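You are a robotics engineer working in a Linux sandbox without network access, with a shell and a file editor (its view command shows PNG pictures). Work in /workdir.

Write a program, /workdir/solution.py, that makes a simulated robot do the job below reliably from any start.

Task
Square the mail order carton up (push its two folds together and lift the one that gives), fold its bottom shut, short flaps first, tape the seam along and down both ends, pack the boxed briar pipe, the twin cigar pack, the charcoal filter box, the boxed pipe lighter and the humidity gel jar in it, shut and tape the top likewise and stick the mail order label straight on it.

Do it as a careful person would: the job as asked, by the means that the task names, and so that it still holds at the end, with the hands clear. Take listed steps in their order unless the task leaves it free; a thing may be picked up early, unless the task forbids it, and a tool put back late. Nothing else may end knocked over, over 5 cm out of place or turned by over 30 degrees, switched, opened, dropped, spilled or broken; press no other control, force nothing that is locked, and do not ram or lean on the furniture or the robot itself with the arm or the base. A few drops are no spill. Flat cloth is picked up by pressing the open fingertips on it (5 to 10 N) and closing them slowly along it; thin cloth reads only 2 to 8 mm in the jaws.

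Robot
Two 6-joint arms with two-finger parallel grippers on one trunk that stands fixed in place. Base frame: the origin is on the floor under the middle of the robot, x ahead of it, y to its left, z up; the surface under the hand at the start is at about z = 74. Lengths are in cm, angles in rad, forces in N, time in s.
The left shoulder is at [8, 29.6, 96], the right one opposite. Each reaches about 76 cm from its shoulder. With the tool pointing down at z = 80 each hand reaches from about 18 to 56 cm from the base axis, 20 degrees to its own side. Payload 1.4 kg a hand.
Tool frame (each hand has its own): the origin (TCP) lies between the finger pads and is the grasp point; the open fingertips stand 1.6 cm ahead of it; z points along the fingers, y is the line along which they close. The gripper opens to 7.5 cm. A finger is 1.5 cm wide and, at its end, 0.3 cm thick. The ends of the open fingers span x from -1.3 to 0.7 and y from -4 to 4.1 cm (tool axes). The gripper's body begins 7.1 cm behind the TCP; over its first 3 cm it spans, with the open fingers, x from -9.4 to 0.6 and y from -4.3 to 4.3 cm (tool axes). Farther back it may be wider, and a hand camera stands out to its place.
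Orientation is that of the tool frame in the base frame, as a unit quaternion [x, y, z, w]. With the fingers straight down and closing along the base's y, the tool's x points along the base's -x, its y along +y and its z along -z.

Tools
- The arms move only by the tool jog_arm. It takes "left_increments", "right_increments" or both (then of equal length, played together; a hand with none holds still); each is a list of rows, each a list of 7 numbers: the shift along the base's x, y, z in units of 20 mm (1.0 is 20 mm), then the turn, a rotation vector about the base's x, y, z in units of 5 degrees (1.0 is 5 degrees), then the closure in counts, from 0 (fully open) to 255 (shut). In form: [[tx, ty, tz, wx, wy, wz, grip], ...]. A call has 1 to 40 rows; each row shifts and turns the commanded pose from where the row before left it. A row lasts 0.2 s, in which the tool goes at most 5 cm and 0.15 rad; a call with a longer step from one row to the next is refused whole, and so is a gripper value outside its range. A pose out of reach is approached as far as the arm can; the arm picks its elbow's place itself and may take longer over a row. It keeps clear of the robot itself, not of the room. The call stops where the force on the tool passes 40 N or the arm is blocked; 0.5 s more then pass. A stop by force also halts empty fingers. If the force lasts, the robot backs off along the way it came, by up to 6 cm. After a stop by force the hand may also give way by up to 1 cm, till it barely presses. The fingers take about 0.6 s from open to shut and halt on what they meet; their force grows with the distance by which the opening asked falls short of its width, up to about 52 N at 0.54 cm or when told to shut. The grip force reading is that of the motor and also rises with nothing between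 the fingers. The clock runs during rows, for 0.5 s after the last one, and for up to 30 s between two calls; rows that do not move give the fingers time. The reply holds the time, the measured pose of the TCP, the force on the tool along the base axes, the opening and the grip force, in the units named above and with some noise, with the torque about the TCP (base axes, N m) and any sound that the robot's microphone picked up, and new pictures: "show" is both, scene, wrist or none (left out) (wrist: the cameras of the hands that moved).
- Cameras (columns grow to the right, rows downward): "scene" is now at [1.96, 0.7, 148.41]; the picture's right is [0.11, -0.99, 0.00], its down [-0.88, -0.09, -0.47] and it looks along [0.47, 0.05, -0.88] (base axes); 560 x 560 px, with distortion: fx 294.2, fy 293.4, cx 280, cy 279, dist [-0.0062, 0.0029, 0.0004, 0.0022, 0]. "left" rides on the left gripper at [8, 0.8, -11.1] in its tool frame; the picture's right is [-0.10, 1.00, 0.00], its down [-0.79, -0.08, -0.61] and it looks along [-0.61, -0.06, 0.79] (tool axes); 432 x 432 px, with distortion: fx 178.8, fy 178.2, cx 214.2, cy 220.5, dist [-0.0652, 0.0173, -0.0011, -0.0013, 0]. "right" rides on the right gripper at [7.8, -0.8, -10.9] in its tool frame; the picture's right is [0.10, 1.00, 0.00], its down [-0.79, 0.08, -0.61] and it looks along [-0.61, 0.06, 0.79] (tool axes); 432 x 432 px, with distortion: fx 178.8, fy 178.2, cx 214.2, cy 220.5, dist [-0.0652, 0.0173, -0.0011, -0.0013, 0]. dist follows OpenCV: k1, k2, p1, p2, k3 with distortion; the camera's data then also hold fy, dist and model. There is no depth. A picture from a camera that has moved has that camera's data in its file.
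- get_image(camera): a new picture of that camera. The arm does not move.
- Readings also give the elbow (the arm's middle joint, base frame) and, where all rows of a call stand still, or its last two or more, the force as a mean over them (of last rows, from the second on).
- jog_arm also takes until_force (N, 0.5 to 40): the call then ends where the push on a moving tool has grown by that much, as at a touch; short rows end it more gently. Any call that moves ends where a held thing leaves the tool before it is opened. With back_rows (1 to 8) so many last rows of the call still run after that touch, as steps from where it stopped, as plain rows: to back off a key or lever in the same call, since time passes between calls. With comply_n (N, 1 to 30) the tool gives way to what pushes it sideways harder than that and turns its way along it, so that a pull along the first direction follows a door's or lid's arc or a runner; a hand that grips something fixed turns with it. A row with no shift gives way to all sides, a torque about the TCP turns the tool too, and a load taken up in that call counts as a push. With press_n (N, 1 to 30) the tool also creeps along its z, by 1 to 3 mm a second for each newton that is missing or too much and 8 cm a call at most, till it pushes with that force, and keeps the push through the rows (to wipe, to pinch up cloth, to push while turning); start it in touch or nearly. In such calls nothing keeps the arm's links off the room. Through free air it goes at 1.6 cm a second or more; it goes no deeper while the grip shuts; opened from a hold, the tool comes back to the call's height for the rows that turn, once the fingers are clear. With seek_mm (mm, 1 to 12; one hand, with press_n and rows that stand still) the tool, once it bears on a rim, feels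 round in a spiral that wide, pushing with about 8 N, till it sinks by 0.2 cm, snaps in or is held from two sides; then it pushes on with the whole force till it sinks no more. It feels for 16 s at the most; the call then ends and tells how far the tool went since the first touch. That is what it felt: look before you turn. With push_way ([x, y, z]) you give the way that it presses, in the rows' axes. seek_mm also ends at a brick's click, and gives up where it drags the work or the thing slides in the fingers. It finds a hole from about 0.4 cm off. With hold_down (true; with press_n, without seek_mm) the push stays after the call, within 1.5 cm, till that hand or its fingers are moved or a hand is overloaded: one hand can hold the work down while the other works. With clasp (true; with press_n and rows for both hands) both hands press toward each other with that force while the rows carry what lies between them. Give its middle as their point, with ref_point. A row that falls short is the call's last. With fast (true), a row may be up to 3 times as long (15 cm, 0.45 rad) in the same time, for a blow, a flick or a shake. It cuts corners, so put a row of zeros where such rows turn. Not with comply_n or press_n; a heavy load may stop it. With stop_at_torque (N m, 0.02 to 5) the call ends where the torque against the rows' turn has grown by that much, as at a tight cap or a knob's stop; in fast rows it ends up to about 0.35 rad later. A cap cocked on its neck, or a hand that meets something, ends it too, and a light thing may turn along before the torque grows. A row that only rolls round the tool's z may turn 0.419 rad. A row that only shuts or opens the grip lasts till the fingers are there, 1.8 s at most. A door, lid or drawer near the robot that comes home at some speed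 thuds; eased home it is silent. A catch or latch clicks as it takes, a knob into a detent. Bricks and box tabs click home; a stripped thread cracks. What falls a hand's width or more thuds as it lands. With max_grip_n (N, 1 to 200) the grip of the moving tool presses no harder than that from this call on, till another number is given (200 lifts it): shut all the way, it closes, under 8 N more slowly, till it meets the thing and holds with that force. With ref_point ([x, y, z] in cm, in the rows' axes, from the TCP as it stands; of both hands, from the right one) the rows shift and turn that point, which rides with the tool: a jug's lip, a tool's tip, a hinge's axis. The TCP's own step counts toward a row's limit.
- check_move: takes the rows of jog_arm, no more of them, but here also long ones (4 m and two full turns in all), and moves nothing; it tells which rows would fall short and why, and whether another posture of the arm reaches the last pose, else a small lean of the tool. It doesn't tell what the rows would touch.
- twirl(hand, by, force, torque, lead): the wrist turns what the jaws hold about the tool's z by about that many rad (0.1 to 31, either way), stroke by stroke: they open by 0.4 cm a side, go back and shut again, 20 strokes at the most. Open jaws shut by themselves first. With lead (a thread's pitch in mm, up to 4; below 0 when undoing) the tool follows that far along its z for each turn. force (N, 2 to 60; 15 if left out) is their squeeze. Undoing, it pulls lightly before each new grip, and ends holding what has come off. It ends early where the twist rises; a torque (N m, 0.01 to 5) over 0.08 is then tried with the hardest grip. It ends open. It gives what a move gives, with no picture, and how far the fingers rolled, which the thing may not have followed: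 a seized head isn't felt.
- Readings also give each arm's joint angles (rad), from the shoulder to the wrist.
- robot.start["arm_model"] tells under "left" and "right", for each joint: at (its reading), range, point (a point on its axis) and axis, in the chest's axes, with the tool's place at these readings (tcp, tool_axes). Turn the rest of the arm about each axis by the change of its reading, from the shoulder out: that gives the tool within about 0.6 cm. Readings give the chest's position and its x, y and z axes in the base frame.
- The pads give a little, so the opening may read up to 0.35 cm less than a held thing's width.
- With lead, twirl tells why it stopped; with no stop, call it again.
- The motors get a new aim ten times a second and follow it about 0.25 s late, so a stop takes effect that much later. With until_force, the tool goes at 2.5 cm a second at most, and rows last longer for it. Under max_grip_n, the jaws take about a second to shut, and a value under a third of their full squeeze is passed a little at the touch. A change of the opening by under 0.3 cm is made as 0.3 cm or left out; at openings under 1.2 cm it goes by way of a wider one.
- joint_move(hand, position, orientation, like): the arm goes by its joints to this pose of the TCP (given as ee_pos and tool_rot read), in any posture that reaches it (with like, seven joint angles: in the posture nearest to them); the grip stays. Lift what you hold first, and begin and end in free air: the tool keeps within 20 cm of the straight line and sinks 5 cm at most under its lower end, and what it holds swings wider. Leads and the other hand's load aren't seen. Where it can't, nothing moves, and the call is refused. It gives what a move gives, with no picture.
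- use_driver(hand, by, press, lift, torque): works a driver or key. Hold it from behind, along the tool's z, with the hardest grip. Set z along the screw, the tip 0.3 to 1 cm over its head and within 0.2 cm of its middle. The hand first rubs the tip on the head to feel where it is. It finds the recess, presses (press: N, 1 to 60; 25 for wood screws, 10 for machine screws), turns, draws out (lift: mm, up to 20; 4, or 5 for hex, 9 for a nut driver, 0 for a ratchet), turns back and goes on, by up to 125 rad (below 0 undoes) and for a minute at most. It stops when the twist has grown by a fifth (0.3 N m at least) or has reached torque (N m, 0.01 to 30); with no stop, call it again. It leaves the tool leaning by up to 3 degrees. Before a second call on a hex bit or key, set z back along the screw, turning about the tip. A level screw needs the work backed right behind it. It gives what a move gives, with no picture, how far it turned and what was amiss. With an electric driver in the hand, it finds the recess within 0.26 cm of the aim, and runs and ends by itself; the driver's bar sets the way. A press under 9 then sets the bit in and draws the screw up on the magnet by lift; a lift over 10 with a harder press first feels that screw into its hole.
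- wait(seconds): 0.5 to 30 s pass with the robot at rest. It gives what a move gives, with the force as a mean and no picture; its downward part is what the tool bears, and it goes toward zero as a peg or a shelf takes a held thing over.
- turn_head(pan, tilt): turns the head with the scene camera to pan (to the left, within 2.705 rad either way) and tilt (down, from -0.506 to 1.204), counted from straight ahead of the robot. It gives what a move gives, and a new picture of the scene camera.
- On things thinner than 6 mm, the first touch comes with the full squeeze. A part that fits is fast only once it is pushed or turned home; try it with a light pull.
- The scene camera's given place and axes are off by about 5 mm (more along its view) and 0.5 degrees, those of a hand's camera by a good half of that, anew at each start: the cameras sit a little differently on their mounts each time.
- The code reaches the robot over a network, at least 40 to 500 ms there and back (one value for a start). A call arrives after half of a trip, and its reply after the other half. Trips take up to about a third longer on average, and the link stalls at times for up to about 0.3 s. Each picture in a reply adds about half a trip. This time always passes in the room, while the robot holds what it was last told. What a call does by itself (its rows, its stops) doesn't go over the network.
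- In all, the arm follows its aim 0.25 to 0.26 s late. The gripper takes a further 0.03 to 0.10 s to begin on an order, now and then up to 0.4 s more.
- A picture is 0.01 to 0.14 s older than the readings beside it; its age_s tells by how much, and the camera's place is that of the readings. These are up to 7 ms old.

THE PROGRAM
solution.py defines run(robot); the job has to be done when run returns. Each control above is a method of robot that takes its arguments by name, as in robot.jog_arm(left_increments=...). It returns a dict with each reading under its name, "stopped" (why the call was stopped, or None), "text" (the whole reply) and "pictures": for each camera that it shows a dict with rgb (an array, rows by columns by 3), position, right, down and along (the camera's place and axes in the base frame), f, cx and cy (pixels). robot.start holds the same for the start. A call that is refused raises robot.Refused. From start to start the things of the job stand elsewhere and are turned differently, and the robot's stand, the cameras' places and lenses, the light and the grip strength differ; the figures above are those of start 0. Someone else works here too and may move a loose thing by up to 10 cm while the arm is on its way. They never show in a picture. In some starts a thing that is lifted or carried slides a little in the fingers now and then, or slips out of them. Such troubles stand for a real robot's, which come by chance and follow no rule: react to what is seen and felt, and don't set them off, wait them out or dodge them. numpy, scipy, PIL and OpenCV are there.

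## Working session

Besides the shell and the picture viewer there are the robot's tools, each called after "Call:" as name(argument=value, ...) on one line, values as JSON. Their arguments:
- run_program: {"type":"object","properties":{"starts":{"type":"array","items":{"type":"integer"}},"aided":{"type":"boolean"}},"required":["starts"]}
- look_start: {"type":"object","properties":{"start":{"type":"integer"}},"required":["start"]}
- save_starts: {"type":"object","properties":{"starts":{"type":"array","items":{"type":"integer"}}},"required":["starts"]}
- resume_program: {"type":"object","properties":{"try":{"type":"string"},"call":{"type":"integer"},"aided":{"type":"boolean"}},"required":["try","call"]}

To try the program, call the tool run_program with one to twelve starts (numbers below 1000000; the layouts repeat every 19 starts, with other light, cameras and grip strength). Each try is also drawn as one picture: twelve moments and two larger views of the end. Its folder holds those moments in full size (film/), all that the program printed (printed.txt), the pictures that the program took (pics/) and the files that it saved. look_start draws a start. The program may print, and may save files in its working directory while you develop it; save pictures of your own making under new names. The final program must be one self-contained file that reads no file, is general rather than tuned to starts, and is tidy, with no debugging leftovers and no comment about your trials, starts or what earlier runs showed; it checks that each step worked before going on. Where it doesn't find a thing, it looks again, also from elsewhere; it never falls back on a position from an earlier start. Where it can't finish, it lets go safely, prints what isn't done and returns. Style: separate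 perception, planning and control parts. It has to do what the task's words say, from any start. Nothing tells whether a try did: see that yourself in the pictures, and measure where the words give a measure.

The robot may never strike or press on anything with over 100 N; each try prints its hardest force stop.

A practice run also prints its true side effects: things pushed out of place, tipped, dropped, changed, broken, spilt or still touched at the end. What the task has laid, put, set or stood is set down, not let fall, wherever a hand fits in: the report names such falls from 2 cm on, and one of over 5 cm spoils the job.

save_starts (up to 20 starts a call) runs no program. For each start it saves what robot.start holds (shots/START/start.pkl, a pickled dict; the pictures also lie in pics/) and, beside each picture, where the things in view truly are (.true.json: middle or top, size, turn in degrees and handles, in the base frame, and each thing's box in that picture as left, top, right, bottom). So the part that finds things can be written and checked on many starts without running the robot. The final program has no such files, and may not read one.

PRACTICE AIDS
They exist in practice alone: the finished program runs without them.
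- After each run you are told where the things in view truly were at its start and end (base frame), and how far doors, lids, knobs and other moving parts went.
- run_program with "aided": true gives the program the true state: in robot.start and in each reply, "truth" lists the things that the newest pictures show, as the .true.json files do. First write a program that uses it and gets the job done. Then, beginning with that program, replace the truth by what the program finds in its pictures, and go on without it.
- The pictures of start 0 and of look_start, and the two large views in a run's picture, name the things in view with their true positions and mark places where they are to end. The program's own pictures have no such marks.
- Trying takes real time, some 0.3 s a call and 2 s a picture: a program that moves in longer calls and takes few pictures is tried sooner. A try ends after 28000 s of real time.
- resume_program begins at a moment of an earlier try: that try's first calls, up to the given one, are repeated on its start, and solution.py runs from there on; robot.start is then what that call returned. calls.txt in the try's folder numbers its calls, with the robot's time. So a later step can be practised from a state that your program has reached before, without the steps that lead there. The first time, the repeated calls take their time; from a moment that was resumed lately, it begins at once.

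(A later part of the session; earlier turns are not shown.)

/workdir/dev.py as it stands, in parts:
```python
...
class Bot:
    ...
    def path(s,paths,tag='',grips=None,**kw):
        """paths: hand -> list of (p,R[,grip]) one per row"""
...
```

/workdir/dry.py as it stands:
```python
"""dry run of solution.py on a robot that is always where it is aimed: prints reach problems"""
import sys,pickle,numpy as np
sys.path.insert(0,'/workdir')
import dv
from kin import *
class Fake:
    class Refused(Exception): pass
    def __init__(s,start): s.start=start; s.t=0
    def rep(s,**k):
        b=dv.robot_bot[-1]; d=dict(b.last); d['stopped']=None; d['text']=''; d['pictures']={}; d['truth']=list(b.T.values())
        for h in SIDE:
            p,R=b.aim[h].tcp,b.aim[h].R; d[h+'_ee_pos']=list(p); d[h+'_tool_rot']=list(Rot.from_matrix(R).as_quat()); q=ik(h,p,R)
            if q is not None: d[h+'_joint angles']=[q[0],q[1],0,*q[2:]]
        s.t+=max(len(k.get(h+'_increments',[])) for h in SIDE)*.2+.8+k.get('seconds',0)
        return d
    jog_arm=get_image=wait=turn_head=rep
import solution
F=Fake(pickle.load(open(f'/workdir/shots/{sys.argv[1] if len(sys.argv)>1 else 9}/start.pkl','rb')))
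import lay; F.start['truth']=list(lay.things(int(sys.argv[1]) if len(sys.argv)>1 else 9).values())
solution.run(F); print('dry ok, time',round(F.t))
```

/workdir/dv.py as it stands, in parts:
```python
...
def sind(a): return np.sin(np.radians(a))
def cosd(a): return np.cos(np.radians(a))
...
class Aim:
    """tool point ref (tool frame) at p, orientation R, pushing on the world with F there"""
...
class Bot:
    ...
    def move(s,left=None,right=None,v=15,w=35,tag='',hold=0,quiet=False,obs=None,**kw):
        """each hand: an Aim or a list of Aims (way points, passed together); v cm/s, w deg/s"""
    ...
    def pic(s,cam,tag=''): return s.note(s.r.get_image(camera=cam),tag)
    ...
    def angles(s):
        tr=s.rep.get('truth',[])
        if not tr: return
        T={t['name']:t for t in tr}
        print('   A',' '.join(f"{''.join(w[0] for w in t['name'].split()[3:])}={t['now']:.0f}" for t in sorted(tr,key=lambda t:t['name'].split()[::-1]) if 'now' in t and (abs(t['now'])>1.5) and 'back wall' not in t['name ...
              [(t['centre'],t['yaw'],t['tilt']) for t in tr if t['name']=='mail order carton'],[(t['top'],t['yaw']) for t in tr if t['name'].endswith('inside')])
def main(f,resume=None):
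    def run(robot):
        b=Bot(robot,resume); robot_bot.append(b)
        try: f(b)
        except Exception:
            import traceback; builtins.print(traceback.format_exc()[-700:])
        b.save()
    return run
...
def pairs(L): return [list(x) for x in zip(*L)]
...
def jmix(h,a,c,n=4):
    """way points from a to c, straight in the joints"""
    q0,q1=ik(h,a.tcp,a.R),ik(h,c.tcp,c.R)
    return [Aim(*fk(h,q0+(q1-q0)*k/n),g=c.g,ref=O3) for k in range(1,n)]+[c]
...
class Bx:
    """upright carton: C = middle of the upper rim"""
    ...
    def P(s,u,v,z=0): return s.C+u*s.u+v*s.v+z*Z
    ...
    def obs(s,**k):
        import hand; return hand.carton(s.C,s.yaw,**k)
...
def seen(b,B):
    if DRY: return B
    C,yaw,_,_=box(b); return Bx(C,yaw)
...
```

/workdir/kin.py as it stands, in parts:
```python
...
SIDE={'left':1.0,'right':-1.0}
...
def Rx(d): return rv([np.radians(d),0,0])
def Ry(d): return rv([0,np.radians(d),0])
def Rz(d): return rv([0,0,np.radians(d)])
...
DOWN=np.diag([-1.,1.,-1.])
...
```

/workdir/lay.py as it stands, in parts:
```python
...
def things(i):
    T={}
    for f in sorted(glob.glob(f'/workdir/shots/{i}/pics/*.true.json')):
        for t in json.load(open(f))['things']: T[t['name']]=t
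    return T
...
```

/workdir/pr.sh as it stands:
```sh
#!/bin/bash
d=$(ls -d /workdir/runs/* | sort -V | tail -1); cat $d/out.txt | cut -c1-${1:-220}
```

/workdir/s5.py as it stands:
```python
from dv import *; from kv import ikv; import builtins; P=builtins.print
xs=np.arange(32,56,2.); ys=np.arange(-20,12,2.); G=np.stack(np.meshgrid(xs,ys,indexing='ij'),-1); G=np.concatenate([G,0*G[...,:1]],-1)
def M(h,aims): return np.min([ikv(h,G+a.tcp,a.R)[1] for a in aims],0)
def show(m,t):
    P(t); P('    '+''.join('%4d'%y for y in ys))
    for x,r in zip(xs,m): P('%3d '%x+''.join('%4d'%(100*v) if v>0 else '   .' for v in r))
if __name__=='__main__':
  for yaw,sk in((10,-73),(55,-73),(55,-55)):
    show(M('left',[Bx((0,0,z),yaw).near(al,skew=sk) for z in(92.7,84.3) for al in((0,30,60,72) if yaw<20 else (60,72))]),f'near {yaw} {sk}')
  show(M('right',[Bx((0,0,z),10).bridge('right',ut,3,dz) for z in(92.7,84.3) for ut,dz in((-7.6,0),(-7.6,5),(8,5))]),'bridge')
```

Call:
resume_program(try="runs/046_start9", call=127, aided=true)

```text
start 9: the program ran to its end; ended at 441 s after 24 calls; force stops 0; side effects: wc label is still touched; picture: runs/049_start9/film.png
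truly, at the start (base frame, cm): mail order carton middle [37.0, 3.4, 74.2], turned -98.0 degrees; boxed briar pipe middle [58.5, 10.2, 75.9], turned -84.0 degrees; mail order carton inside top [32.6, 4.0, 82.8], turned -98.0 degrees; twin cigar pack middle [38.0, 39.1, 75.3], turned -84.0 degrees; charcoal filter box middle [46.7, 32.5, 75.7], turned 101.0 degrees; boxed pipe lighter middle [58.4, 27.5, 75.4], turned 21.0 degrees; humidity gel jar middle [27.9, 29.9, 75.9], turned -30.0 degrees; mail order label middle [48.9, -35.1, 81.5], turned -98.0 degrees; red tape gun middle [32.0, -47.0, 76.9], turned 2.0 degrees; label feeder middle [51.5, -35.4, 77.7], turned -98.0 degrees; mail order carton right wall middle [34.2, -17.4, 74.5], turned to 2.0 degrees (shut 90.0, open 0.0); mail order carton right bottom flap middle [25.2, -16.2, 74.5], turned to -0.0 degrees (shut 90.0, open 0.0); mail order carton back wall middle [34.7, -13.4, 75.2], turned to 178.0 degrees (shut 90.0, open 0.0); mail order carton back bottom flap middle [25.4, -12.1, 75.2], turned to 0.0 degrees (shut 90.0, open 0.0); mail order carton back top flap middle [44.0, -14.7, 75.2], turned to 0.0 degrees (shut 90.0, open 0.0)
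truly, at the end (base frame, cm): mail order carton middle [42.3, -9.4, 91.5], turned -4.0 degrees; boxed briar pipe middle [60.0, 12.0, 75.9], turned -83.0 degrees; twin cigar pack middle [37.5, 38.9, 75.3], turned -86.0 degrees; boxed pipe lighter middle [58.4, 27.5, 75.4], turned 21.0 degrees; humidity gel jar middle [27.9, 29.9, 75.9], turned -30.0 degrees; mail order label middle [48.9, -35.1, 81.5], turned -98.0 degrees; mail order carton back bottom flap middle [43.1, -4.3, 78.5], turned to 89.7 degrees (shut 90.0, open 0.0); mail order carton back top flap middle [42.0, -18.8, 74.3], turned to 1.2 degrees (shut 90.0, open 0.0); mail order carton front bottom flap middle [42.7, -4.3, 87.2], turned to 90.2 degrees (shut 90.0, open 0.0); mail order carton front top flap middle [41.6, -18.7, 91.6], turned to -0.6 degrees (shut 90.0, open 0.0); mail order carton back wall middle [42.8, -9.4, 74.2], turned to 91.6 degrees (shut 90.0, open 0.0); mail order carton right top flap middle [54.4, -19.3, 82.9], turned to 0.6 degrees (shut 90.0, open 0.0); mail order carton left top flap middle [29.1, -17.4, 82.8], turned to -1.3 degrees (shut 90.0, open 0.0); mail order carton left bottom flap middle [34.5, -4.1, 83.0], turned to 89.9 degrees (shut 90.0, open 0.0); mail order carton right wall middle [55.2, -10.4, 82.9], turned to 88.4 degrees (shut 90.0, open 0.0); mail order carton left wall middle [29.9, -8.4, 82.8], turned to 88.4 degrees (shut 90.0, open 0.0)
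truly, parts that move: mail order carton right wall turns from 90 (shut) to 0 (open) degrees: 2 at the start, 2 to 88.4 on the way, 88.4 at the end; mail order carton right bottom flap turns from 90 (shut) to 0 (open) degrees: -0 at the start, -0 to 90.1 on the way, 89.9 at the end; mail order carton back wall turns from 90 (shut) to 0 (open) degrees: 178 at the start, 91.6 to 178 on the way, 91.6 at the end; mail order carton back bottom flap turns from 90 (shut) to 0 (open) degrees: 0 at the start, 0 to 89.7 on the way, 89.7 at the end; mail order carton back top flap turns from 90 (shut) to 0 (open) degrees: 0 at the start, -0.6 to 1.2 on the way, 1.2 at the end; mail order carton left bottom flap turns from 90 (shut) to 0 (open) degrees: 89.5 at the start, 89.5 to 90 on the way, 89.9 at the end; mail order carton front bottom flap turns from 90 (shut) to 0 (open) degrees: 81.8 at the start, 81.8 to 90.3 on the way, 90.2 at the end; mail order carton left wall turns from 90 (shut) to 0 (open) degrees: 88.4 at the start, 88.4 to 88.4 on the way, 88.4 at the end
```

```bash
cd /workdir; ./pr.sh 200;  python3 mont.py last scene 4 1.5 190,140,460,380 -8:
```

```text
#128 press    t=355 l [35.1 -6.7 92.7] err [-0.6  0.6 -0.3] r [ 1.  3. -1.] push [  1.  -2. -24.] w 0.0 
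   A bbf=85 fbf=90 lbf=90 rbf=90 lw=88 [([37.1, -16.2, 87.6], -38.0, 90)] [([42.4, -9.3, 92.1], -38.0)]
130 top roller [ 2.2 -0.5  1.2] push [-0.4 -1.  -8.7] rot [-0.  2. -1.] box [ 0.1 -0.1  0. ] -38.0 [90.3, 89.7] rip, rip, rip None
#131 back     t=372 l [44.3 -3.2 92.8] err [-0.2  0.1 -0.1] r [ 1.  1. -1.] push [  1.  -1. -20.] w 0.0 
132 top roller [-10.8  -0.7   1.1] push [-2.8 -2.7 -6.1] rot [-3. -1. -2.] box [0.  0.1 0. ] -38.0 [90.3, 89.7] rip, rip, rip, rip, rip, rip None
133 edge roller [-14.4   0.1  -1.9] push [-2.3 -3.4  1.7] rot [-2.  0. -2.] box [0.  0.1 0. ] -38.0 [90.3, 89.7] None None
134 wall roller [-14.   -0.2  -2.7] push [ 5.6 -0.1 -0.8] rot [-2.  0. -1.] box [0.  0.1 0. ] -38.0 [90.3, 89.7] rip None
135 down roller [-13.9   0.   -5.9] push [ 6.4 -0.7 -0.8] rot [-1.  0. -2.] box [0.1 0.2 0. ] -38.0 [90.3, 89.7] rip None
136 tilt roller [-14.    0.3  -6.2] push [ 4.9 -1.8  0.3] rot [-1.  1. -2.] box [0.1 0.2 0. ] -38.0 [90.3, 89.7] snap None
137 tilt roller [-14.7   1.3  -4.7] push [ 4.  -4.   0.4] rot [-2.  2. -3.] box [0.  0.3 0. ] -38.0 [90.3, 89.7] None None
138 off roller [-17.   -0.2   4.5] push [-1.8 -4.1  2.8] rot [-2.  0. -4.] box [0.  0.3 0. ] -38.0 [90.2, 89.7] None None
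#145 hug      t=417 l [46.9  6.  88. ] err [-0.2 -0.2  0.4] r [-0. -1. -1.] push [ 2. -1. -1.] w 7.48 
#145 hug      t=417 r [ 39.3 -24.4  87.7] err [ 0.3 -0.2  0.1] r [-1.  0. -0.] push [-2. -0.  1.] w 7.46 
#146 align    t=420 l [45.1 -0.4 87. ] err [-0.2  0.2 -0.6] r [-0.  0. -1.] push [ 1. -8. -0.] w 7.48 
#146 align    t=420 r [ 40.8 -17.4  87.4] err [ 0.1  0.  -0.2] r [-1.  0. -0.] push [-0.  5.  1.] w 7.46 
   A bbf=90 fbf=90 lbf=90 rbf=90 rw=88 [([40.3, -16.4, 87.6], -15.0, 90)] [([42.6, -8.0, 92.1], -15.0)]
#147 hug      t=425 l [45.2 -0.6 88.2] err [-0.  -0.   0.6] r [ 0. -1. -1.] push [-1. -8.  1.] w 4.29 
#147 hug      t=425 r [ 40.8 -17.6  88. ] err [ 0.1 -0.2  0.4] r [ 0. -1. -1.] push [ 2.  9. -2.] w 4.22 
   A bbf=90 fbf=90 lbf=90 rbf=90 lw=88 rw=88 [([40.3, -16.4, 87.6], -15.0, 90)] [([42.6, -8.1, 92.1], -15.0)]
#148 roll     t=429 l [45.8 -2.4 95.7] err [ 0.5 -1.8  9.2] r [-14.  -5.   0.] push [  6.  -7. -13.] w 4.2 
#148 roll     t=429 r [ 40.6 -16.7  86.5] err [-0.2  0.7  0. ] r [-1.  0.  1.] push [-1.  2.  2.] w 4.25 
   A bbf=90 fbf=90 lbf=90 rbf=90 ftf=2 lw=88 rw=88 [([40.3, -15.5, 87.6], -13.0, 90)] [([42.2, -7.1, 92.1], -13.0)]
#149 hug      t=435 l [43.9 -2.3 88. ] err [-1.4 -1.7  0.4] r [-0. -1. -3.] push [ 0. -0.  1.] w 4.29 
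#149 hug      t=435 r [ 40.4 -16.3  87.6] err [-0.3  1.1 -0. ] r [0. 0. 1.] push [-1. -1. -1.] w 4.25 
   A bbf=90 fbf=90 lbf=90 rbf=90 rw=88 [([42.3, -6.8, 91.5], -6.0, 180)] [([42.8, -2.4, 82.9], -6.0)]
STOP roll stopped in row 18 (right hand): the arm was blocked (forearm on something outside); the commanded pose is now the measured one
#150 roll     t=439 l [43.6 -2.5 82.3] err [0. 0. 0.] r [0. 0. 0.] push [0. 0. 0.] w 4.29 stopped in row 18 (right hand): the arm was blocke
#150 roll     t=439 r [ 40.7 -16.1  82.8] err [0. 0. 0.] r [0. 0. 0.] push [-0. -0.  0.] w 4.25 stopped in row 18 (right hand): the arm was blocke
   A bbf=90 fbf=90 lbf=90 rbf=90 lw=88 rw=88 [([42.3, -9.4, 91.5], -4.0, 180)] []
STOP off stopped in row 3 (right hand): the arm was blocked (forearm on something outside); the commanded pose is now the measured one
#151 off      t=440 l [45.6 -1.6 82.1] err [0. 0. 0.] r [0. 0. 0.] push [-0.  0.  0.] w 4.27 stopped in row 3 (right hand): the arm was blocked
#151 off      t=440 r [ 42.3 -16.8  82.9] err [0. 0. 0.] r [0. 0. 0.] push [ 0.  0. -0.] w 4.25 stopped in row 3 (right hand): the arm was blocked
   A bbf=90 fbf=90 lbf=90 rbf=90 rw=88 [([42.3, -9.4, 91.5], -4.0, 180)] []
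(720, 1620, 3)
```

View /workdir/v/a.png

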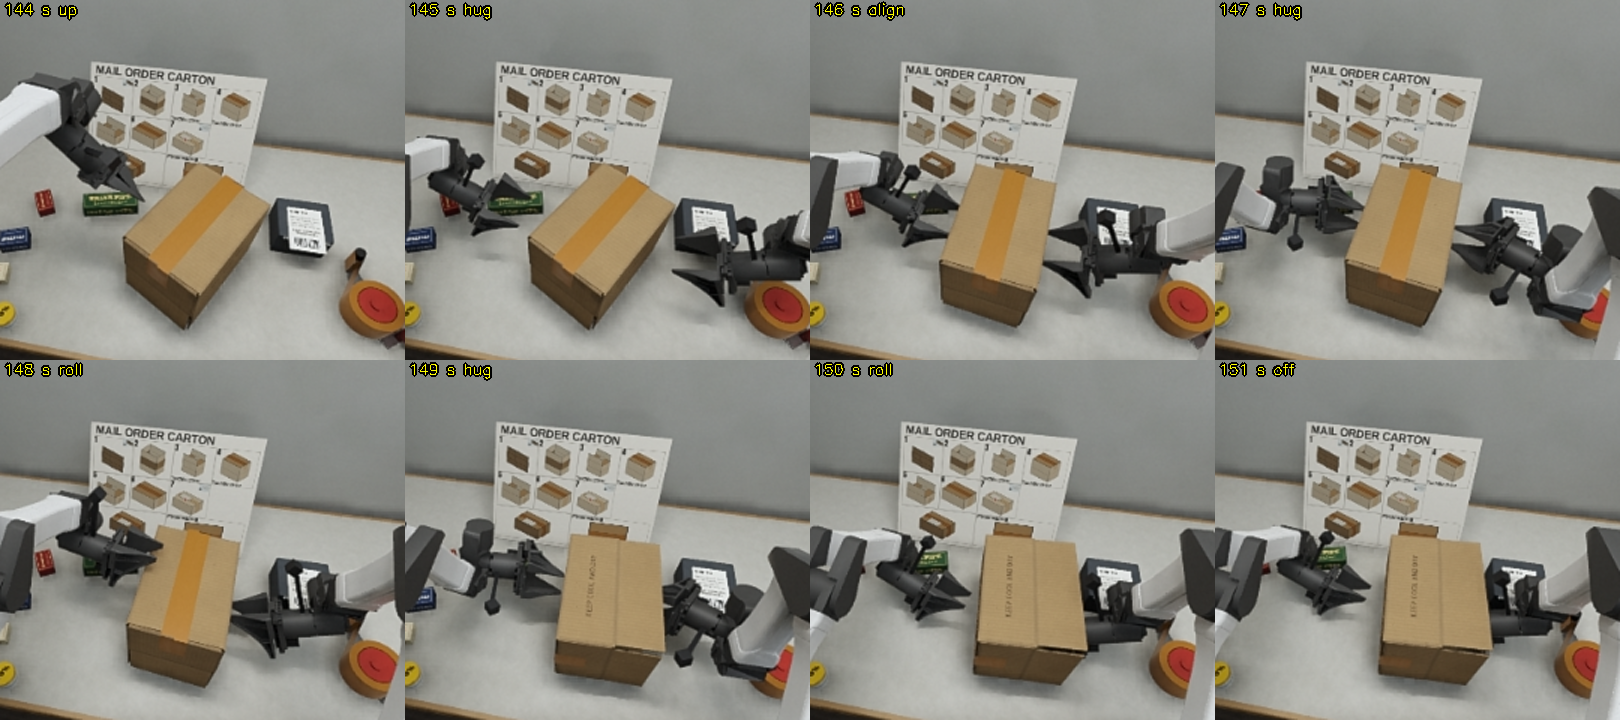

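```bash
cd /workdir
cat >> dv.py <<'E'
def tongs(B,v,z,P=0,gap=0,tilt=35,hy=(10,10),lean=(0,0),Fz=0):
    return [Aim(np.array([*B.P(-s*(12.7+gap),v)[:2],z]),Rz(y)@Ry(-l)@Rx(-s*tilt)@DOWN,s*P*B.u-Fz*Z,255,ref=(0,-s*.3,1.6)) for s,y,l in zip((1,-1),hy,lean)]
E
cat > solution.py <<'E'
import sys; sys.path.insert(0,'/workdir')
from tp import *
def f(b):
    B=Bx((42.5,-9.1,92.7),52)
    H=lambda *a,**k:tongs(B,*a,**k)
    k=dict(hy=(45,30),lean=(5,20))
    l,r=H(0,97,0,3,**k)
    b.move(jmix('left',b.aim['left'],l),jmix('right',b.aim['right'],r),tag='over',obs=B.obs(near=90,far=90,left=90,right=90))
    b.move(*pairs([H(0,89,0,3,**k),H(0,89,**k),H(0,89,8,**k)]),v=8,tag='clasp',show='scene'); b.angles()
    b.move(*H(0,91,8,**k),v=4,tag='lift',show='scene'); b.angles()
    b.move(*pairs([H(0,89,8,**k),H(0,89,16,**k),H(0,91,16,**k)]),v=4,tag='lift16',show='scene'); b.angles()
    B=Bx((33,-8,92.7),10); k=dict(hy=(25,10),lean=(10,10))
    b.move(*pairs([H(0,91,16,**k),H(0,89,16,**k)]),v=5,tag='turn',show='scene'); b.angles()
    b.move(*pairs([H(0,89,0,**k),H(0,89,0,2,**k),H(-6,84.8,0,2,**k),H(-6,84.8,**k),H(-6,84.8,14,**k)]),v=8,tag='clasp',show='scene'); b.angles()
    def roll(a):
        if a<=90: o,d=(8.5,74),np.array([-14.5,10.8])
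        else: o,d,a=(8.5+18.8,74),np.array([-8,14.5]),a-90
        return o[0]+d[0]*cosd(a)+d[1]*sind(a),o[1]-d[0]*sind(a)+d[1]*cosd(a)
    for a in(30,60,90):
        b.move(*pairs([H(*roll(x),14,**k) for x in(a-15,a)]),v=6,tag='roll',show='scene'); b.angles()
    B=Bx(B.P(0,-15),10)
    b.move(*H(*roll(90),14,**k),v=6,tag='drag',show='scene'); b.angles()
    for a in(120,150,180):
        b.move(*pairs([H(*roll(x),14,Fz=1,**k) for x in(a-15,a)]),v=6,tag='roll',show='scene'); b.angles()
run=main(f,(49,144))
E
python3 dry.py
```

```text
Traceback (most recent call last):
  File "/workdir/dv.py", line 133, in run
    try: f(b)
         ~^^^
  File "/workdir/solution.py", line 8, in f
    b.move(jmix('left',b.aim['left'],l),jmix('right',b.aim['right'],r),tag='over',obs=B.obs(near=90,far=90,left=90,right=90))
                                        ~~~~^^^^^^^^^^^^^^^^^^^^^^^^^^
  File "/workdir/dv.py", line 157, in jmix
    return [Aim(*fk(h,q0+(q1-q0)*k/n),g=c.g,ref=O3) for k in range(1,n)]+[c]
                          ~~^~~
TypeError: unsupported operand type(s) for -: 'NoneType' and 'float'

dry ok, time 0
```

```bash
cd /workdir; cat > s11.py <<'E'
from s5 import *
import itertools
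HULL=np.array([[x,y,z] for x in(-9.4,.6) for y,z in((2.2,-5.5),(-2.2,-5.5),(4.3,-7.1),(-4.3,-7.1))]+[[9.8,2,-10.6],[9.8,-2,-10.6]])-TIP
par=np.array(list(itertools.product(range(10,61,5),range(-40,41,10),range(-180,180,15))))
def Rs(h,yaw): return np.array([Rz(yaw)@Ry(-l)@Rx(-SIDE[h]*t)@DOWN@Rz(sp) for t,l,sp in par])
def best(h,cases):
    m=9
    for C,yaw,pts in cases:
        B=Bx((*C,0),yaw); R=Rs(h,yaw); n=SIDE[h]*B.u
        ok=(np.einsum('i,kij,pj->kp',n,R,HULL)<-1).all(1)
        for gap,v,z in pts: m=np.minimum(m,np.where(ok,ikv(h,B.P(-SIDE[h]*(12.7+gap),v,z)-R@TIP,R)[1],-2))
    o=np.argsort(-m)[:3]; return [(round(float(m[k]),2),*map(int,par[k])) for k in o]
if __name__=='__main__':
  for h in SIDE:
    P(h,'52',best(h,[((42.5,-9),52,[(3,0,95),(0,0,89),(3,0,89)])]))
    P(h,'52-10',best(h,[((42.5,-9),52,[(0,0,89),(3,0,89)]),((35,-9),10,[(0,0,89),(3,0,89)])]))
    for C in((38,-12),(38,-4)):
      for yaw in(0,10,30,52):
        P(h,C,yaw,best(h,[(C,yaw,[(2,-10,85),(0,-5,92),(0,5,92),(2,8,82),(0,8,82)])]))
E
python3 s11.py
```

```text
left 52 [(0.8, 35, 10, -180), (0.79, 35, 0, -180), (0.79, 35, 20, -180)]
left 52-10 [(0.6, 45, 20, 15), (0.58, 45, 10, 15), (0.55, 50, 20, 30)]
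left (38, -12) 0 [(0.76, 45, 0, 15), (0.74, 45, 0, 0), (0.73, 40, 0, -30)]
left (38, -12) 10 [(0.71, 40, -10, 0), (0.7, 35, 0, 0), (0.7, 45, -20, 0)]
left (38, -12) 30 [(0.58, 35, 30, 0), (0.56, 35, 20, 0), (0.54, 35, 10, 0)]
left (38, -12) 52 [(0.69, 35, 20, -180), (0.68, 35, 30, -180), (0.65, 40, 30, -180)]
left (38, -4) 0 [(0.67, 50, 0, 15), (0.66, 50, 0, 0), (0.66, 50, 0, 30)]
left (38, -4) 10 [(0.62, 40, -10, 0), (0.61, 50, -20, 0), (0.59, 50, -20, 15)]
left (38, -4) 30 [(0.51, 35, -40, 0), (0.46, 35, -30, 0), (0.46, 35, -40, -15)]
left (38, -4) 52 [(0.45, 35, 40, -180), (0.41, 35, 30, -180), (0.37, 35, 20, -180)]
right 52 [(-1.0, 60, 40, -15), (-1.0, 60, 40, 0), (-1.0, 60, 40, 15)]
right 52-10 [(-0.36, 35, 40, 165), (-0.67, 35, 40, -180), (-1.0, 45, 40, 15)]
right (38, -12) 0 [(0.66, 45, 20, 60), (0.65, 45, 20, 45), (0.64, 45, 20, 30)]
right (38, -12) 10 [(0.72, 35, 30, 30), (0.7, 35, 30, 15), (0.68, 35, 30, 0)]
right (38, -12) 30 [(0.49, 35, 40, 0), (0.49, 35, 40, 15), (0.48, 35, 40, 30)]
right (38, -12) 52 [(0.06, 35, 40, -180), (0.04, 35, 40, 165), (0.02, 35, 40, 150)]
right (38, -4) 0 [(0.63, 50, 10, 15), (0.63, 50, 10, 0), (0.62, 50, 10, 30)]
right (38, -4) 10 [(0.71, 40, 20, 45), (0.7, 40, 20, 30), (0.69, 45, 20, 60)]
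right (38, -4) 30 [(0.65, 35, 40, 0), (0.65, 35, 40, 15), (0.65, 35, 40, 30)]
right (38, -4) 52 [(0.28, 35, 40, 150), (0.16, 35, 40, 165), (0.13, 40, 40, 165)]
```

```bash
cd /workdir; cat > solution.py <<'E'
import sys; sys.path.insert(0,'/workdir')
from tp import *
def f(b):
    B=Bx((42.5,-9.1,92.7),52); K=B.obs(near=90,far=90,left=90,right=90)
    def tw(B,z,gap=0): return [Aim(B.P(0,8.7+gap,z),Rz(-15)@Rx(-45)@DOWN,g=255),Aim(B.P(-10,-8.7-gap,z),Rz(20)@Ry(-20)@Rx(35)@DOWN,g=255)]
    l,r=tw(B,3,3)
    b.move(jmix('left',b.aim['left'],l),jmix('right',b.aim['right'],r),tag='over',obs=K)
    b.move(*pairs([tw(B,-2,3),tw(B,-2)]),v=8,tag='touch',obs=K)
    B=Bx((38,-9,92.7),22)
    b.move(*tw(B,-2),v=6,tag='turn',show='scene'); b.angles()
    B=seen(b,B); K=B.obs(near=90,far=90,left=90,right=90)
    H=lambda *a,**k:tongs(B,*a,hy=(B.yaw,B.yaw),lean=(5,35),**k)
    b.move(*pairs([tw(B,-2,2),tw(B,4,2),H(0,97,0,3),H(0,89,0,3),H(0,89),H(0,89,8)]),v=10,tag='clasp',show='scene'); b.angles()
    b.move(*H(0,91,8),v=4,tag='lift',show='scene'); b.angles()
    b.move(*pairs([H(0,89,8),H(0,89,16),H(0,91,16)]),v=4,tag='lift16',show='scene'); b.angles()
    b.move(*pairs([H(0,89,16),H(0,89,0),H(0,89,0,2),H(-6,84.8,0,2),H(-6,84.8),H(-6,84.8,14)]),v=8,tag='clasp',show='scene'); b.angles()
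    def roll(a):
        if a<=90: o,d=(8.5-a/90*18,74),np.array([-14.5,10.8])
        else: o,d,a=(8.5+.8,74),np.array([-8,14.5]),a-90
        return o[0]+d[0]*cosd(a)+d[1]*sind(a),o[1]-d[0]*sind(a)+d[1]*cosd(a)
    for a in(30,60,90):
        b.move(*pairs([H(*roll(x),14) for x in(a-15,a)]),v=6,tag='roll',show='scene'); b.angles()
    B=Bx(B.P(0,-7),B.yaw)
    b.move(*H(*roll(90),14),v=6,tag='drag',show='scene'); b.angles()
    for a in(120,150,180):
        if a>130: B=Bx(B.P(0,-5),B.yaw)
        b.move(*H(*roll(a),14,Fz=.5),v=6,tag='roll',show='scene'); b.angles()
run=main(f,(49,144))
E
python3 dry.py
```

```text
Traceback (most recent call last):
  File "/workdir/dv.py", line 133, in run
    try: f(b)
         ~^^^
  File "/workdir/solution.py", line 7, in f
    b.move(jmix('left',b.aim['left'],l),jmix('right',b.aim['right'],r),tag='over',obs=K)
           ~~~~^^^^^^^^^^^^^^^^^^^^^^^^
  File "/workdir/dv.py", line 157, in jmix
    return [Aim(*fk(h,q0+(q1-q0)*k/n),g=c.g,ref=O3) for k in range(1,n)]+[c]
                          ~~^~~
TypeError: unsupported operand type(s) for -: 'NoneType' and 'float'

dry ok, time 0
```

```bash
cd /workdir; sed -i 's/Rz(-15)@Rx(-45)@DOWN/Rz(-15)@Ry(-25)@Rx(-45)@DOWN/' solution.py; python3 dry.py
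```

```text
!! obs touch left 1.2 ('f-1', 'wf', 4) 6
!! obs touch right 0.3 ('f+1', 'wn', 4) 6
dry ok, time 41
```

Call:
resume_program(try="runs/049_start9", call=144, aided=true)

```text
start 9: the program ran to its end; ended at 455 s after 14 calls; force stops 0; side effects: wc carton right is still touched; wc carton left is still touched; wc carton right top is still touched; picture: runs/050_start9/film.png
truly, at the start (base frame, cm): mail order carton middle [37.0, 3.4, 74.2], turned -98.0 degrees; boxed briar pipe middle [58.5, 10.2, 75.9], turned -84.0 degrees; mail order carton inside top [32.6, 4.0, 82.8], turned -98.0 degrees; twin cigar pack middle [38.0, 39.1, 75.3], turned -84.0 degrees; charcoal filter box middle [46.7, 32.5, 75.7], turned 101.0 degrees; boxed pipe lighter middle [58.4, 27.5, 75.4], turned 21.0 degrees; humidity gel jar middle [27.9, 29.9, 75.9], turned -30.0 degrees; mail order label middle [48.9, -35.1, 81.5], turned -98.0 degrees; red tape gun middle [32.0, -47.0, 76.9], turned 2.0 degrees; label feeder middle [51.5, -35.4, 77.7], turned -98.0 degrees; mail order carton right wall middle [34.2, -17.4, 74.5], turned to 2.0 degrees (shut 90.0, open 0.0); mail order carton right bottom flap middle [25.2, -16.2, 74.5], turned to -0.0 degrees (shut 90.0, open 0.0); mail order carton back wall middle [34.7, -13.4, 75.2], turned to 178.0 degrees (shut 90.0, open 0.0); mail order carton back bottom flap middle [25.4, -12.1, 75.2], turned to 0.0 degrees (shut 90.0, open 0.0); mail order carton back top flap middle [44.0, -14.7, 75.2], turned to 0.0 degrees (shut 90.0, open 0.0)
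truly, at the end (base frame, cm): mail order carton middle [43.4, -6.8, 87.6], turned -70.0 degrees; boxed briar pipe middle [59.2, 10.4, 75.9], turned -78.0 degrees; mail order carton inside top [51.6, -3.9, 92.1], turned -70.0 degrees; twin cigar pack middle [37.5, 38.9, 75.3], turned -86.0 degrees; charcoal filter box middle [46.7, 32.5, 75.7], turned 101.0 degrees; boxed pipe lighter middle [58.4, 27.5, 75.4], turned 21.0 degrees; humidity gel jar middle [27.9, 29.9, 75.9], turned -30.0 degrees; mail order label middle [48.9, -35.1, 81.5], turned -98.0 degrees; mail order carton left wall middle [47.5, 7.9, 87.6], turned to 88.4 degrees (shut 90.0, open 0.0); mail order carton right wall middle [56.0, -16.1, 87.6], turned to 88.4 degrees (shut 90.0, open 0.0); mail order carton right top flap middle [55.9, -16.0, 78.6], turned to 0.9 degrees (shut 90.0, open 0.0); mail order carton left top flap middle [47.4, 8.0, 78.6], turned to -1.5 degrees (shut 90.0, open 0.0); mail order carton left bottom flap middle [48.8, 3.7, 92.3], turned to 89.9 degrees (shut 90.0, open 0.0); mail order carton right bottom flap middle [54.6, -12.0, 92.3], turned to 89.9 degrees (shut 90.0, open 0.0); mail order carton front top flap middle [43.2, -6.9, 78.3], turned to -3.9 degrees (shut 90.0, open 0.0); mail order carton front bottom flap middle [47.5, -5.3, 92.7], turned to 90.2 degrees (shut 90.0, open 0.0)
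truly, parts that move: mail order carton right wall turns from 90 (shut) to 0 (open) degrees: 2 at the start, 2 to 88.4 on the way, 88.4 at the end; mail order carton right bottom flap turns from 90 (shut) to 0 (open) degrees: -0 at the start, -0 to 90.1 on the way, 89.9 at the end; mail order carton back wall turns from 90 (shut) to 0 (open) degrees: 178 at the start, 91.6 to 178 on the way, 91.6 at the end; mail order carton back bottom flap turns from 90 (shut) to 0 (open) degrees: 0 at the start, 0 to 89.7 on the way, 89.7 at the end; mail order carton back top flap turns from 90 (shut) to 0 (open) degrees: 0 at the start, 0 to 0 on the way, 0 at the end; mail order carton left bottom flap turns from 90 (shut) to 0 (open) degrees: 89.5 at the start, 89.5 to 90 on the way, 89.9 at the end; mail order carton front bottom flap turns from 90 (shut) to 0 (open) degrees: 81.8 at the start, 81.8 to 90.3 on the way, 90.2 at the end; mail order carton left wall turns from 90 (shut) to 0 (open) degrees: 88.4 at the start, 88.4 to 88.4 on the way, 88.4 at the end
```

```bash
cd /workdir; ./pr.sh 200 | sed 's/A.*w=[0-9]* \[/A [/';  python3 mont.py last scene 6 1.1 190,140,460,400 -12:
```

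```text
#145 over     t=420 l [49.6  0.3 95.9] err [-0.1  0.2  0.2] r [ 1. -0.  0.] push [ 0. -1.  0.] w 0.0 
#145 over     t=420 r [ 27.6 -12.4  95.2] err [ 0.1 -0.2 -0.5] r [-0.  1. -1.] push [-0. -0.  1.] w 0.0 
#146 touch    t=422 l [48.1 -1.9 89.8] err [ 0.2  0.4 -0.9] r [ 1.  0. -0.] push [ 0. -1.  2.] w 0.0 
#146 touch    t=422 r [28.8 -9.9 90.6] err [-0.4 -0.1 -0.1] r [ 0.  1. -0.] push [ 0. -0. -0.] w 0.0 
#147 turn     t=424 l [47.6 -5.  90.1] err [ 1.6  0.7 -0.6] r [ 2. -2.  1.] push [-2. -1.  1.] w 0.0 
#147 turn     t=424 r [25.1 -3.3 90.8] err [-1.1 -0.3  0.1] r [0. 3. 1.] push [ 2.  2. -3.] w 0.0 
   A [([30.8, -11.1, 87.6], -71.0, 90)] [([39.0, -8.3, 92.1], -71.0)]
#148 clasp    t=431 l [34.7  3.2 89.4] err [-0.1 -0.5  0.4] r [-0. -1. -1.] push [ 3. -7.  0.] w 0.0 
#148 clasp    t=431 r [ 42.8 -20.   88.7] err [-0.3  0.3 -0.3] r [1. 1. 0.] push [-2.  6.  0.] w 0.0 
   A [([31.0, -10.4, 87.7], -73.0, 90)] [([39.3, -7.8, 92.1], -73.0)]
#149 lift     t=432 l [34.6  3.3 90.3] err [-0.2 -0.5 -0.7] r [ 0.  1. -1.] push [ 2. -4.  4.] w 0.0 
#149 lift     t=432 r [ 42.6 -20.   90.4] err [-0.6  0.3 -0.6] r [ 1.  2. -0.] push [-3.  6.  1.] w 0.0 
   A [([30.8, -10.3, 89.2], -73.0, 92)] [([39.2, -7.6, 93.3], -73.0)]
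#150 lift16   t=436 l [34.8  3.1 90.8] err [-0.1 -0.6 -0.2] r [-0. -0. -1.] push [  5. -12.   3.] w 0.0 
#150 lift16   t=436 r [ 42.5 -19.7  90.3] err [-0.7  0.6 -0.7] r [ 2.  2. -0.] push [-6. 12.  2.] w 0.0 
   A [([30.9, -10.3, 89.2], -73.0, 91)] [([39.3, -7.6, 93.5], -73.0)]
#151 clasp    t=441 l [29.2  1.2 85.5] err [ 0.  -0.5  0.7] r [-1. -1. -1.] push [  5. -14.  -1.] w 0.0 
#151 clasp    t=441 r [ 36.9 -21.7  84.8] err [-0.5  0.6 -0. ] r [ 2.  2. -0.] push [-4. 11.  1.] w 0.0 
   A [([31.0, -10.5, 87.7], -72.0, 90)] [([39.3, -7.9, 92.1], -72.0)]
#152 roll     t=443 l [30.4  1.6 90.4] err [-0.  -0.6 -0.2] r [-0. -1. -1.] push [ 3. -9.  4.] w 0.0 
#152 roll     t=443 r [ 38.  -21.3  90.3] err [-0.7  0.5 -0.3] r [ 2.  2. -0.] push [-4. 11.  1.] w 0.0 
   A [([33.4, -9.7, 93.2], -71.0, 110)] [([42.6, -6.6, 94.4], -71.0)]
#153 roll     t=445 l [33.5  2.7 92.4] err [-0.  -0.6  0.4] r [-1. -1. -1.] push [  4. -12.   1.] w 0.0 
#153 roll     t=445 r [ 41.  -20.3  92.1] err [-0.8  0.5  0.1] r [2. 1. 0.] push [-4. 13. -1.] w 0.0 
   A [([37.5, -8.5, 95.2], -71.0, 125)] [([46.6, -5.3, 93.8], -71.0)]
#154 roll     t=447 l [35.8  3.2 89.6] err [-0.3 -0.9  1.1] r [-2. -0. -1.] push [  6. -13.  -2.] w 0.0 
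#154 roll     t=447 r [ 44.1 -19.5  89.1] err [-0.3  0.4  0.6] r [2. 0. 0.] push [-4. 13. -3.] w 0.0 
   A [([39.0, -8.3, 92.8], -70.0, 111)] [([48.0, -4.9, 93.9], -70.0)]
#155 drag     t=449 l [29.8  1.3 89. ] err [ 0.4 -0.6  0.5] r [-1. -1. -1.] push [  5. -13.  -0.] w 0.0 
#155 drag     t=449 r [ 37.3 -21.7  88.2] err [-0.4  0.5 -0.3] r [ 1.  2. -0.] push [-5. 11.  2.] w 0.0 
   A [([32.1, -10.4, 91.8], -72.0, 105)] [([41.2, -7.4, 93.8], -72.0)]
#156 roll     t=451 l [37.3  3.9 90.9] err [-0.1 -0.7  0.3] r [-0. -1. -1.] push [  4. -11.   1.] w 0.0 
#156 roll     t=451 r [ 44.9 -19.1  90.5] err [-0.7  0.4 -0.1] r [2. 2. 0.] push [-4. 12. -1.] w 0.0 
   A [([40.6, -7.6, 94.1], -71.0, 118)] [([49.8, -4.3, 94.1], -71.0)]
#157 roll     t=453 l [40.   5.1 88.6] err [-0.4 -0.5  0.4] r [-1. -0. -1.] push [  5. -12.  -0.] w 0.0 
#157 roll     t=453 r [ 47.8 -17.8  88.4] err [-0.8  0.6  0.2] r [2. 2. 0.] push [-4. 12. -2.] w 0.0 
   A [([42.6, -6.6, 91.8], -71.0, 106)] [([51.6, -3.4, 93.7], -71.0)]
#158 roll     t=455 l [41.8  5.1 84.4] err [ 0.5 -0.8  2.4] r [-2. -1. -1.] push [  7. -18.  -7.] w 0.0 
#158 roll     t=455 r [ 49.9 -17.6  84. ] err [0.3 0.5 2. ] r [ 3. -1. -0.] push [-3. 15. -5.] w 0.0 
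   A [([43.4, -6.8, 87.6], -70.0, 90)] [([51.6, -3.9, 92.1], -70.0)]
(572, 1782, 3)
```

View /workdir/v/a.png

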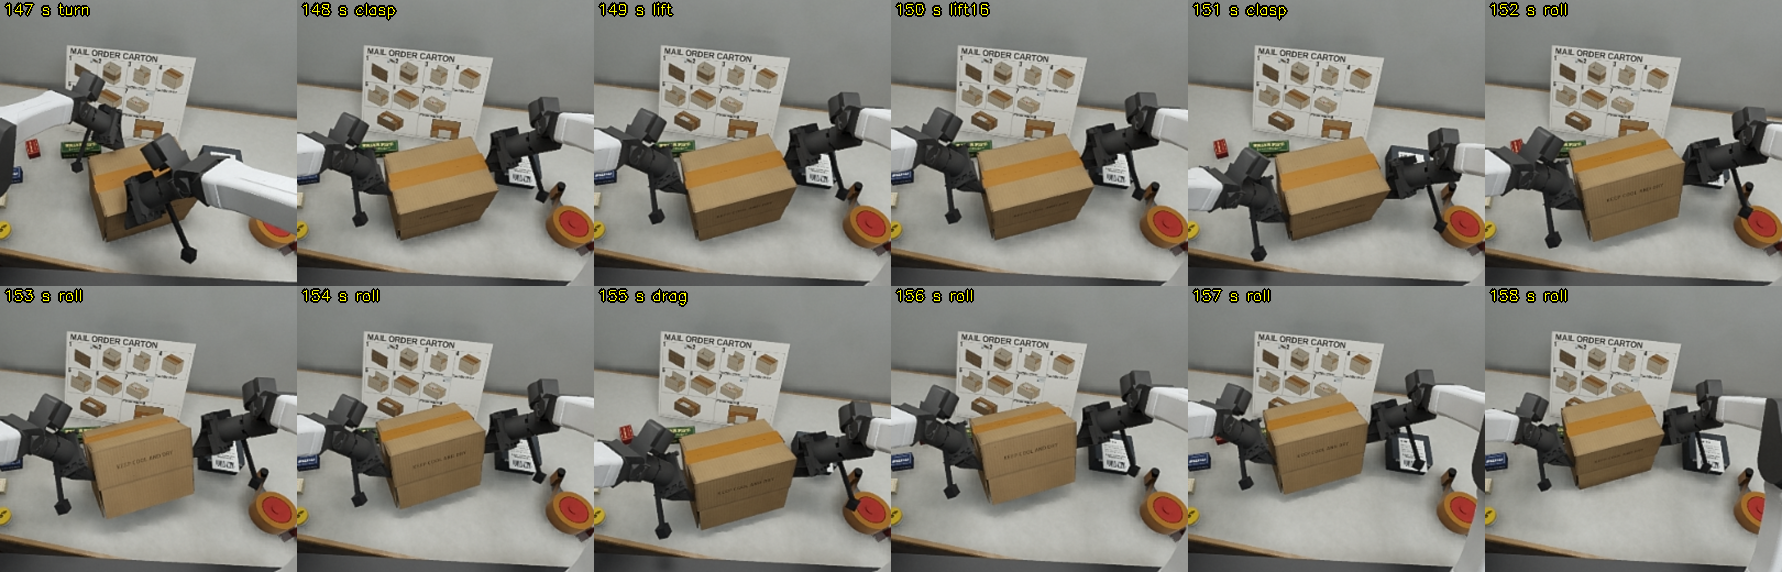

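```bash
cd /workdir
python3 - <<'E'
s=open('solution.py').read()
s=s[:s.index("    b.move(*pairs([tw(B,-2,2)")]+'''    b.move(*pairs([tw(B,-2,2),tw(B,4,2),H(-5,97,0,3),H(-5,84.8,0,3),H(-5,84.8),H(-5,84.8,11)]),v=12,tag='clasp',show='scene'); b.angles()
    way=[H(-2,90,11)]; B=Bx((36,-12,92.7),8)
    b.move(*pairs(way+[H(0,93,11)]),v=6,tag='hang',show='scene'); b.angles()
    b.pic('scene'); b.angles()
    for W in([(0,88.2)],[(4,88.4),(8,88)],[(11,86.8),(13.5,85.3)],[(7,85.3),(7,81.7)]):
        b.move(*pairs([H(*x,11) for x in W]),v=6,tag='roll',show='scene'); b.angles()
    b.move(*pairs([H(7,81.7),H(7,82,0,3),H(0,95,0,6)]),tag='off',show='scene'); b.angles()
run=main(f,(49,144))
'''
open('solution.py','w').write(s)
E
python3 dry.py
cat > s12.py <<'E'
from s5 import *; import lay
for i in range(19):
    T=lay.things(i); row=[]
    for n,t in sorted(T.items()):
        k=[w for w in('briar','cigar','filter','lighter','jar') if w in n]
        if not k: continue
        res=[]
        for h in SIDE:
            best=None
            for lean in(0,10,20,30,45):
              for tilt in range(0,71,10):
                R=np.array([Rz(t['yaw']+sp)@Rx(sl*lean)@Ry(sg*tilt)@DOWN for sp in(range(0,360,30) if k[0]=='jar' else (0,180)) for sg in(1,-1) for sl in(1,-1) if sg*tilt>=-40 and sg*tilt<=40])if tilt<=40 else None
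                if R is not None and ikv(h,np.array(t['centre'])+[0,0,1],R)[1].max()>.08: best=(tilt,lean); break
              if best: break
            res.append('%d/%d'%best if best else '-')
        if res[0]!='0/0': row.append(f"{k[0][:3]}({t['centre'][0]:.0f},{t['centre'][1]:.0f}) L{res[0]} R{res[1]}")
    P(i,' | '.join(row))
E
python3 s12.py
```

```text
!! obs touch left 1.2 ('f-1', 'wf', 4) 6
!! obs touch right 0.3 ('f+1', 'wn', 4) 6
dry ok, time 33
0 
1 bri(62,14) L30/0 R-
2 bri(70,4) L- R40/45
3 bri(60,18) L10/0 R-
4 bri(62,22) L30/0 R- | fil(63,8) L0/20 R30/30
5 bri(66,14) L40/0 R- | lig(60,29) L20/0 R-
6 bri(72,20) L0/45 R- | cig(69,-1) L0/45 R40/30
7 bri(60,32) L0/10 R- | lig(60,18) L20/0 R-
8 bri(68,21) L0/20 R- | fil(67,-2) L0/45 R40/20
9 bri(58,10) L10/0 R30/20 | lig(58,28) L10/0 R-
10 bri(63,-19) L- R40/0 | lig(67,-4) L0/45 R40/20 | jar(65,21) L30/0 R- | cig(66,8) L40/0 R40/45
11 fil(55,14) L10/0 R40/20
12 bri(58,17) L10/0 R0/45 | lig(59,3) L40/0 R40/0
13 
14 bri(68,20) L40/0 R-
15 bri(66,3) L40/10 R0/45 | jar(63,22) L20/0 R-
16 bri(66,6) L40/10 R0/45 | fil(62,-6) L40/20 R0/20
17 bri(43,-30) L0/45 R0/0 | cig(50,-4) L0/10 R10/0
18 fil(64,8) L40/0 R0/45
```

Call:
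resume_program(try="runs/049_start9", call=144, aided=true)

```text
start 9: the program ran to its end; ended at 446 s after 11 calls; force stops 0; side effects: none; picture: runs/051_start9/film.png
truly, at the start (base frame, cm): mail order carton middle [37.0, 3.4, 74.2], turned -98.0 degrees; boxed briar pipe middle [58.5, 10.2, 75.9], turned -84.0 degrees; mail order carton inside top [32.6, 4.0, 82.8], turned -98.0 degrees; twin cigar pack middle [38.0, 39.1, 75.3], turned -84.0 degrees; charcoal filter box middle [46.7, 32.5, 75.7], turned 101.0 degrees; boxed pipe lighter middle [58.4, 27.5, 75.4], turned 21.0 degrees; humidity gel jar middle [27.9, 29.9, 75.9], turned -30.0 degrees; mail order label middle [48.9, -35.1, 81.5], turned -98.0 degrees; red tape gun middle [32.0, -47.0, 76.9], turned 2.0 degrees; label feeder middle [51.5, -35.4, 77.7], turned -98.0 degrees; mail order carton right wall middle [34.2, -17.4, 74.5], turned to 2.0 degrees (shut 90.0, open 0.0); mail order carton right bottom flap middle [25.2, -16.2, 74.5], turned to -0.0 degrees (shut 90.0, open 0.0); mail order carton back wall middle [34.7, -13.4, 75.2], turned to 178.0 degrees (shut 90.0, open 0.0); mail order carton back bottom flap middle [25.4, -12.1, 75.2], turned to 0.0 degrees (shut 90.0, open 0.0); mail order carton back top flap middle [44.0, -14.7, 75.2], turned to 0.0 degrees (shut 90.0, open 0.0)
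truly, at the end (base frame, cm): mail order carton middle [48.3, -10.3, 91.5], turned -82.0 degrees; boxed briar pipe middle [58.5, 10.2, 75.9], turned -84.0 degrees; twin cigar pack middle [37.5, 38.9, 75.3], turned -86.0 degrees; charcoal filter box middle [46.7, 32.5, 75.7], turned 101.0 degrees; boxed pipe lighter middle [58.4, 27.5, 75.4], turned 21.0 degrees; humidity gel jar middle [27.9, 29.9, 75.9], turned -30.0 degrees; mail order label middle [48.9, -35.1, 81.5], turned -98.0 degrees; mail order carton right top flap middle [41.3, -24.3, 82.9], turned to 0.8 degrees (shut 90.0, open 0.0); mail order carton left top flap middle [37.6, 0.9, 82.8], turned to -1.1 degrees (shut 90.0, open 0.0); mail order carton right wall middle [50.2, -23.0, 82.9], turned to 88.4 degrees (shut 90.0, open 0.0); mail order carton left wall middle [46.5, 2.1, 82.8], turned to 88.4 degrees (shut 90.0, open 0.0); mail order carton front top flap middle [39.0, -11.6, 91.5], turned to 0.2 degrees (shut 90.0, open 0.0); label feeder middle [51.5, -35.4, 77.7], turned -98.0 degrees; mail order carton right bottom flap middle [54.2, -18.1, 82.8], turned to 89.9 degrees (shut 90.0, open 0.0); mail order carton left bottom flap middle [51.8, -1.5, 83.0], turned to 89.9 degrees (shut 90.0, open 0.0); red tape gun middle [29.7, -48.9, 76.9], turned 28.0 degrees
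truly, parts that move: mail order carton right wall turns from 90 (shut) to 0 (open) degrees: 2 at the start, 2 to 88.4 on the way, 88.4 at the end; mail order carton right bottom flap turns from 90 (shut) to 0 (open) degrees: -0 at the start, -0 to 90 on the way, 89.9 at the end; mail order carton back wall turns from 90 (shut) to 0 (open) degrees: 178 at the start, 91.6 to 178 on the way, 91.6 at the end; mail order carton back bottom flap turns from 90 (shut) to 0 (open) degrees: 0 at the start, 0 to 89.7 on the way, 89.7 at the end; mail order carton back top flap turns from 90 (shut) to 0 (open) degrees: 0 at the start, 0 to 0.3 on the way, 0.3 at the end; mail order carton left bottom flap turns from 90 (shut) to 0 (open) degrees: 90 at the start, 89.9 to 90 on the way, 89.9 at the end; mail order carton left wall turns from 90 (shut) to 0 (open) degrees: 88.4 at the start, 88.4 to 88.4 on the way, 88.4 at the end; mail order carton front bottom flap turns from 90 (shut) to 0 (open) degrees: 90.2 at the start, 90.2 to 90.2 on the way, 90.2 at the end
```

```bash
cd /workdir; ./pr.sh 200 | sed 's/A.*w=[0-9]* \[/A [/' | tail -n +8;  python3 mont.py last scene 7 0.9 190,140,460,400 -7:
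```

```text
#148 clasp    t=431 l [30.1  1.4 85.3] err [-0.  -0.7  0.5] r [-1. -1. -1.] push [ 4. -9.  1.] w 0.0 
#148 clasp    t=431 r [ 37.9 -21.5  84.6] err [-0.5  0.4 -0.2] r [ 2.  2. -0.] push [-3.  9.  0.] w 0.0 
   A [([31.1, -10.6, 87.8], -72.0, 90)] [([39.4, -7.9, 92.2], -72.0)]
#149 hang     t=434 l [34.5  0.3 93.4] err [ 0.2 -0.3  0.4] r [-0. -1.  0.] push [  1. -11.  -0.] w 0.0 
#149 hang     t=434 r [ 37.4 -23.9  92.6] err [-0.4  0.6 -0.4] r [2. 1. 1.] push [-3.  7.  3.] w 0.0 
   A [([40.3, -10.9, 94.1], -82.0, 162)] []
   A [([40.3, -10.9, 93.9], -82.0, 160)] []
#151 roll     t=436 l [34.7  0.1 89. ] err [ 0.5 -0.5  0.8] r [-0. -1. -1.] push [  2. -12.  -1.] w 0.0 
#151 roll     t=436 r [ 37.5 -24.   88.8] err [-0.2  0.5  0.6] r [ 2. -0.  0.] push [-1. 11. -2.] w 0.0 
   A [([39.5, -11.0, 91.6], -82.0, 180)] []
#152 roll     t=438 l [42.1  1.1 88.9] err [-0.1 -0.6  0.9] r [-0. -1. -1.] push [  1. -11.  -0.] w 0.0 
#152 roll     t=438 r [ 45.2 -23.   88.7] err [-0.5  0.5  0.7] r [ 2. -0.  0.] push [-0. 11. -3.] w 0.0 
   A [([47.1, -10.1, 91.5], -82.0, 180)] []
#153 roll     t=440 l [47.6  1.6 87.4] err [-0.  -0.9  2.1] r [-2. -2. -1.] push [  2. -12.  -3.] w 0.0 
#153 roll     t=440 r [ 51.3 -22.4  87. ] err [0.2 0.3 1.7] r [ 3. -2.  0.] push [-0. 12. -5.] w 0.0 
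   A [([52.4, -9.5, 91.5], -82.0, 180)] []
#154 roll     t=443 l [42.9  0.5 84.7] err [ 1.8 -1.1  3. ] r [-3. -4. -1.] push [  2. -14.  -5.] w 0.0 
#154 roll     t=443 r [ 46.8 -23.5  84. ] err [2.1 0.1 2.3] r [ 2. -6.  0.] push [-3. 11. -5.] w 0.0 
   A [([48.6, -10.3, 91.6], -81.0, 180)] []
#155 off      t=446 l [33.2  6.5 94.4] err [-0.2 -0.1 -0.6] r [ 1.  1. -1.] push [0. 1. 3.] w 0.0 
#155 off      t=446 r [ 38.6 -30.5  94.4] err [ 0.  -0.  -0.6] r [ 0.  1. -0.] push [-1. -1.  2.] w 0.0 
   A [([48.3, -10.3, 91.5], -82.0, 180)] []
(234, 1701, 3)
```

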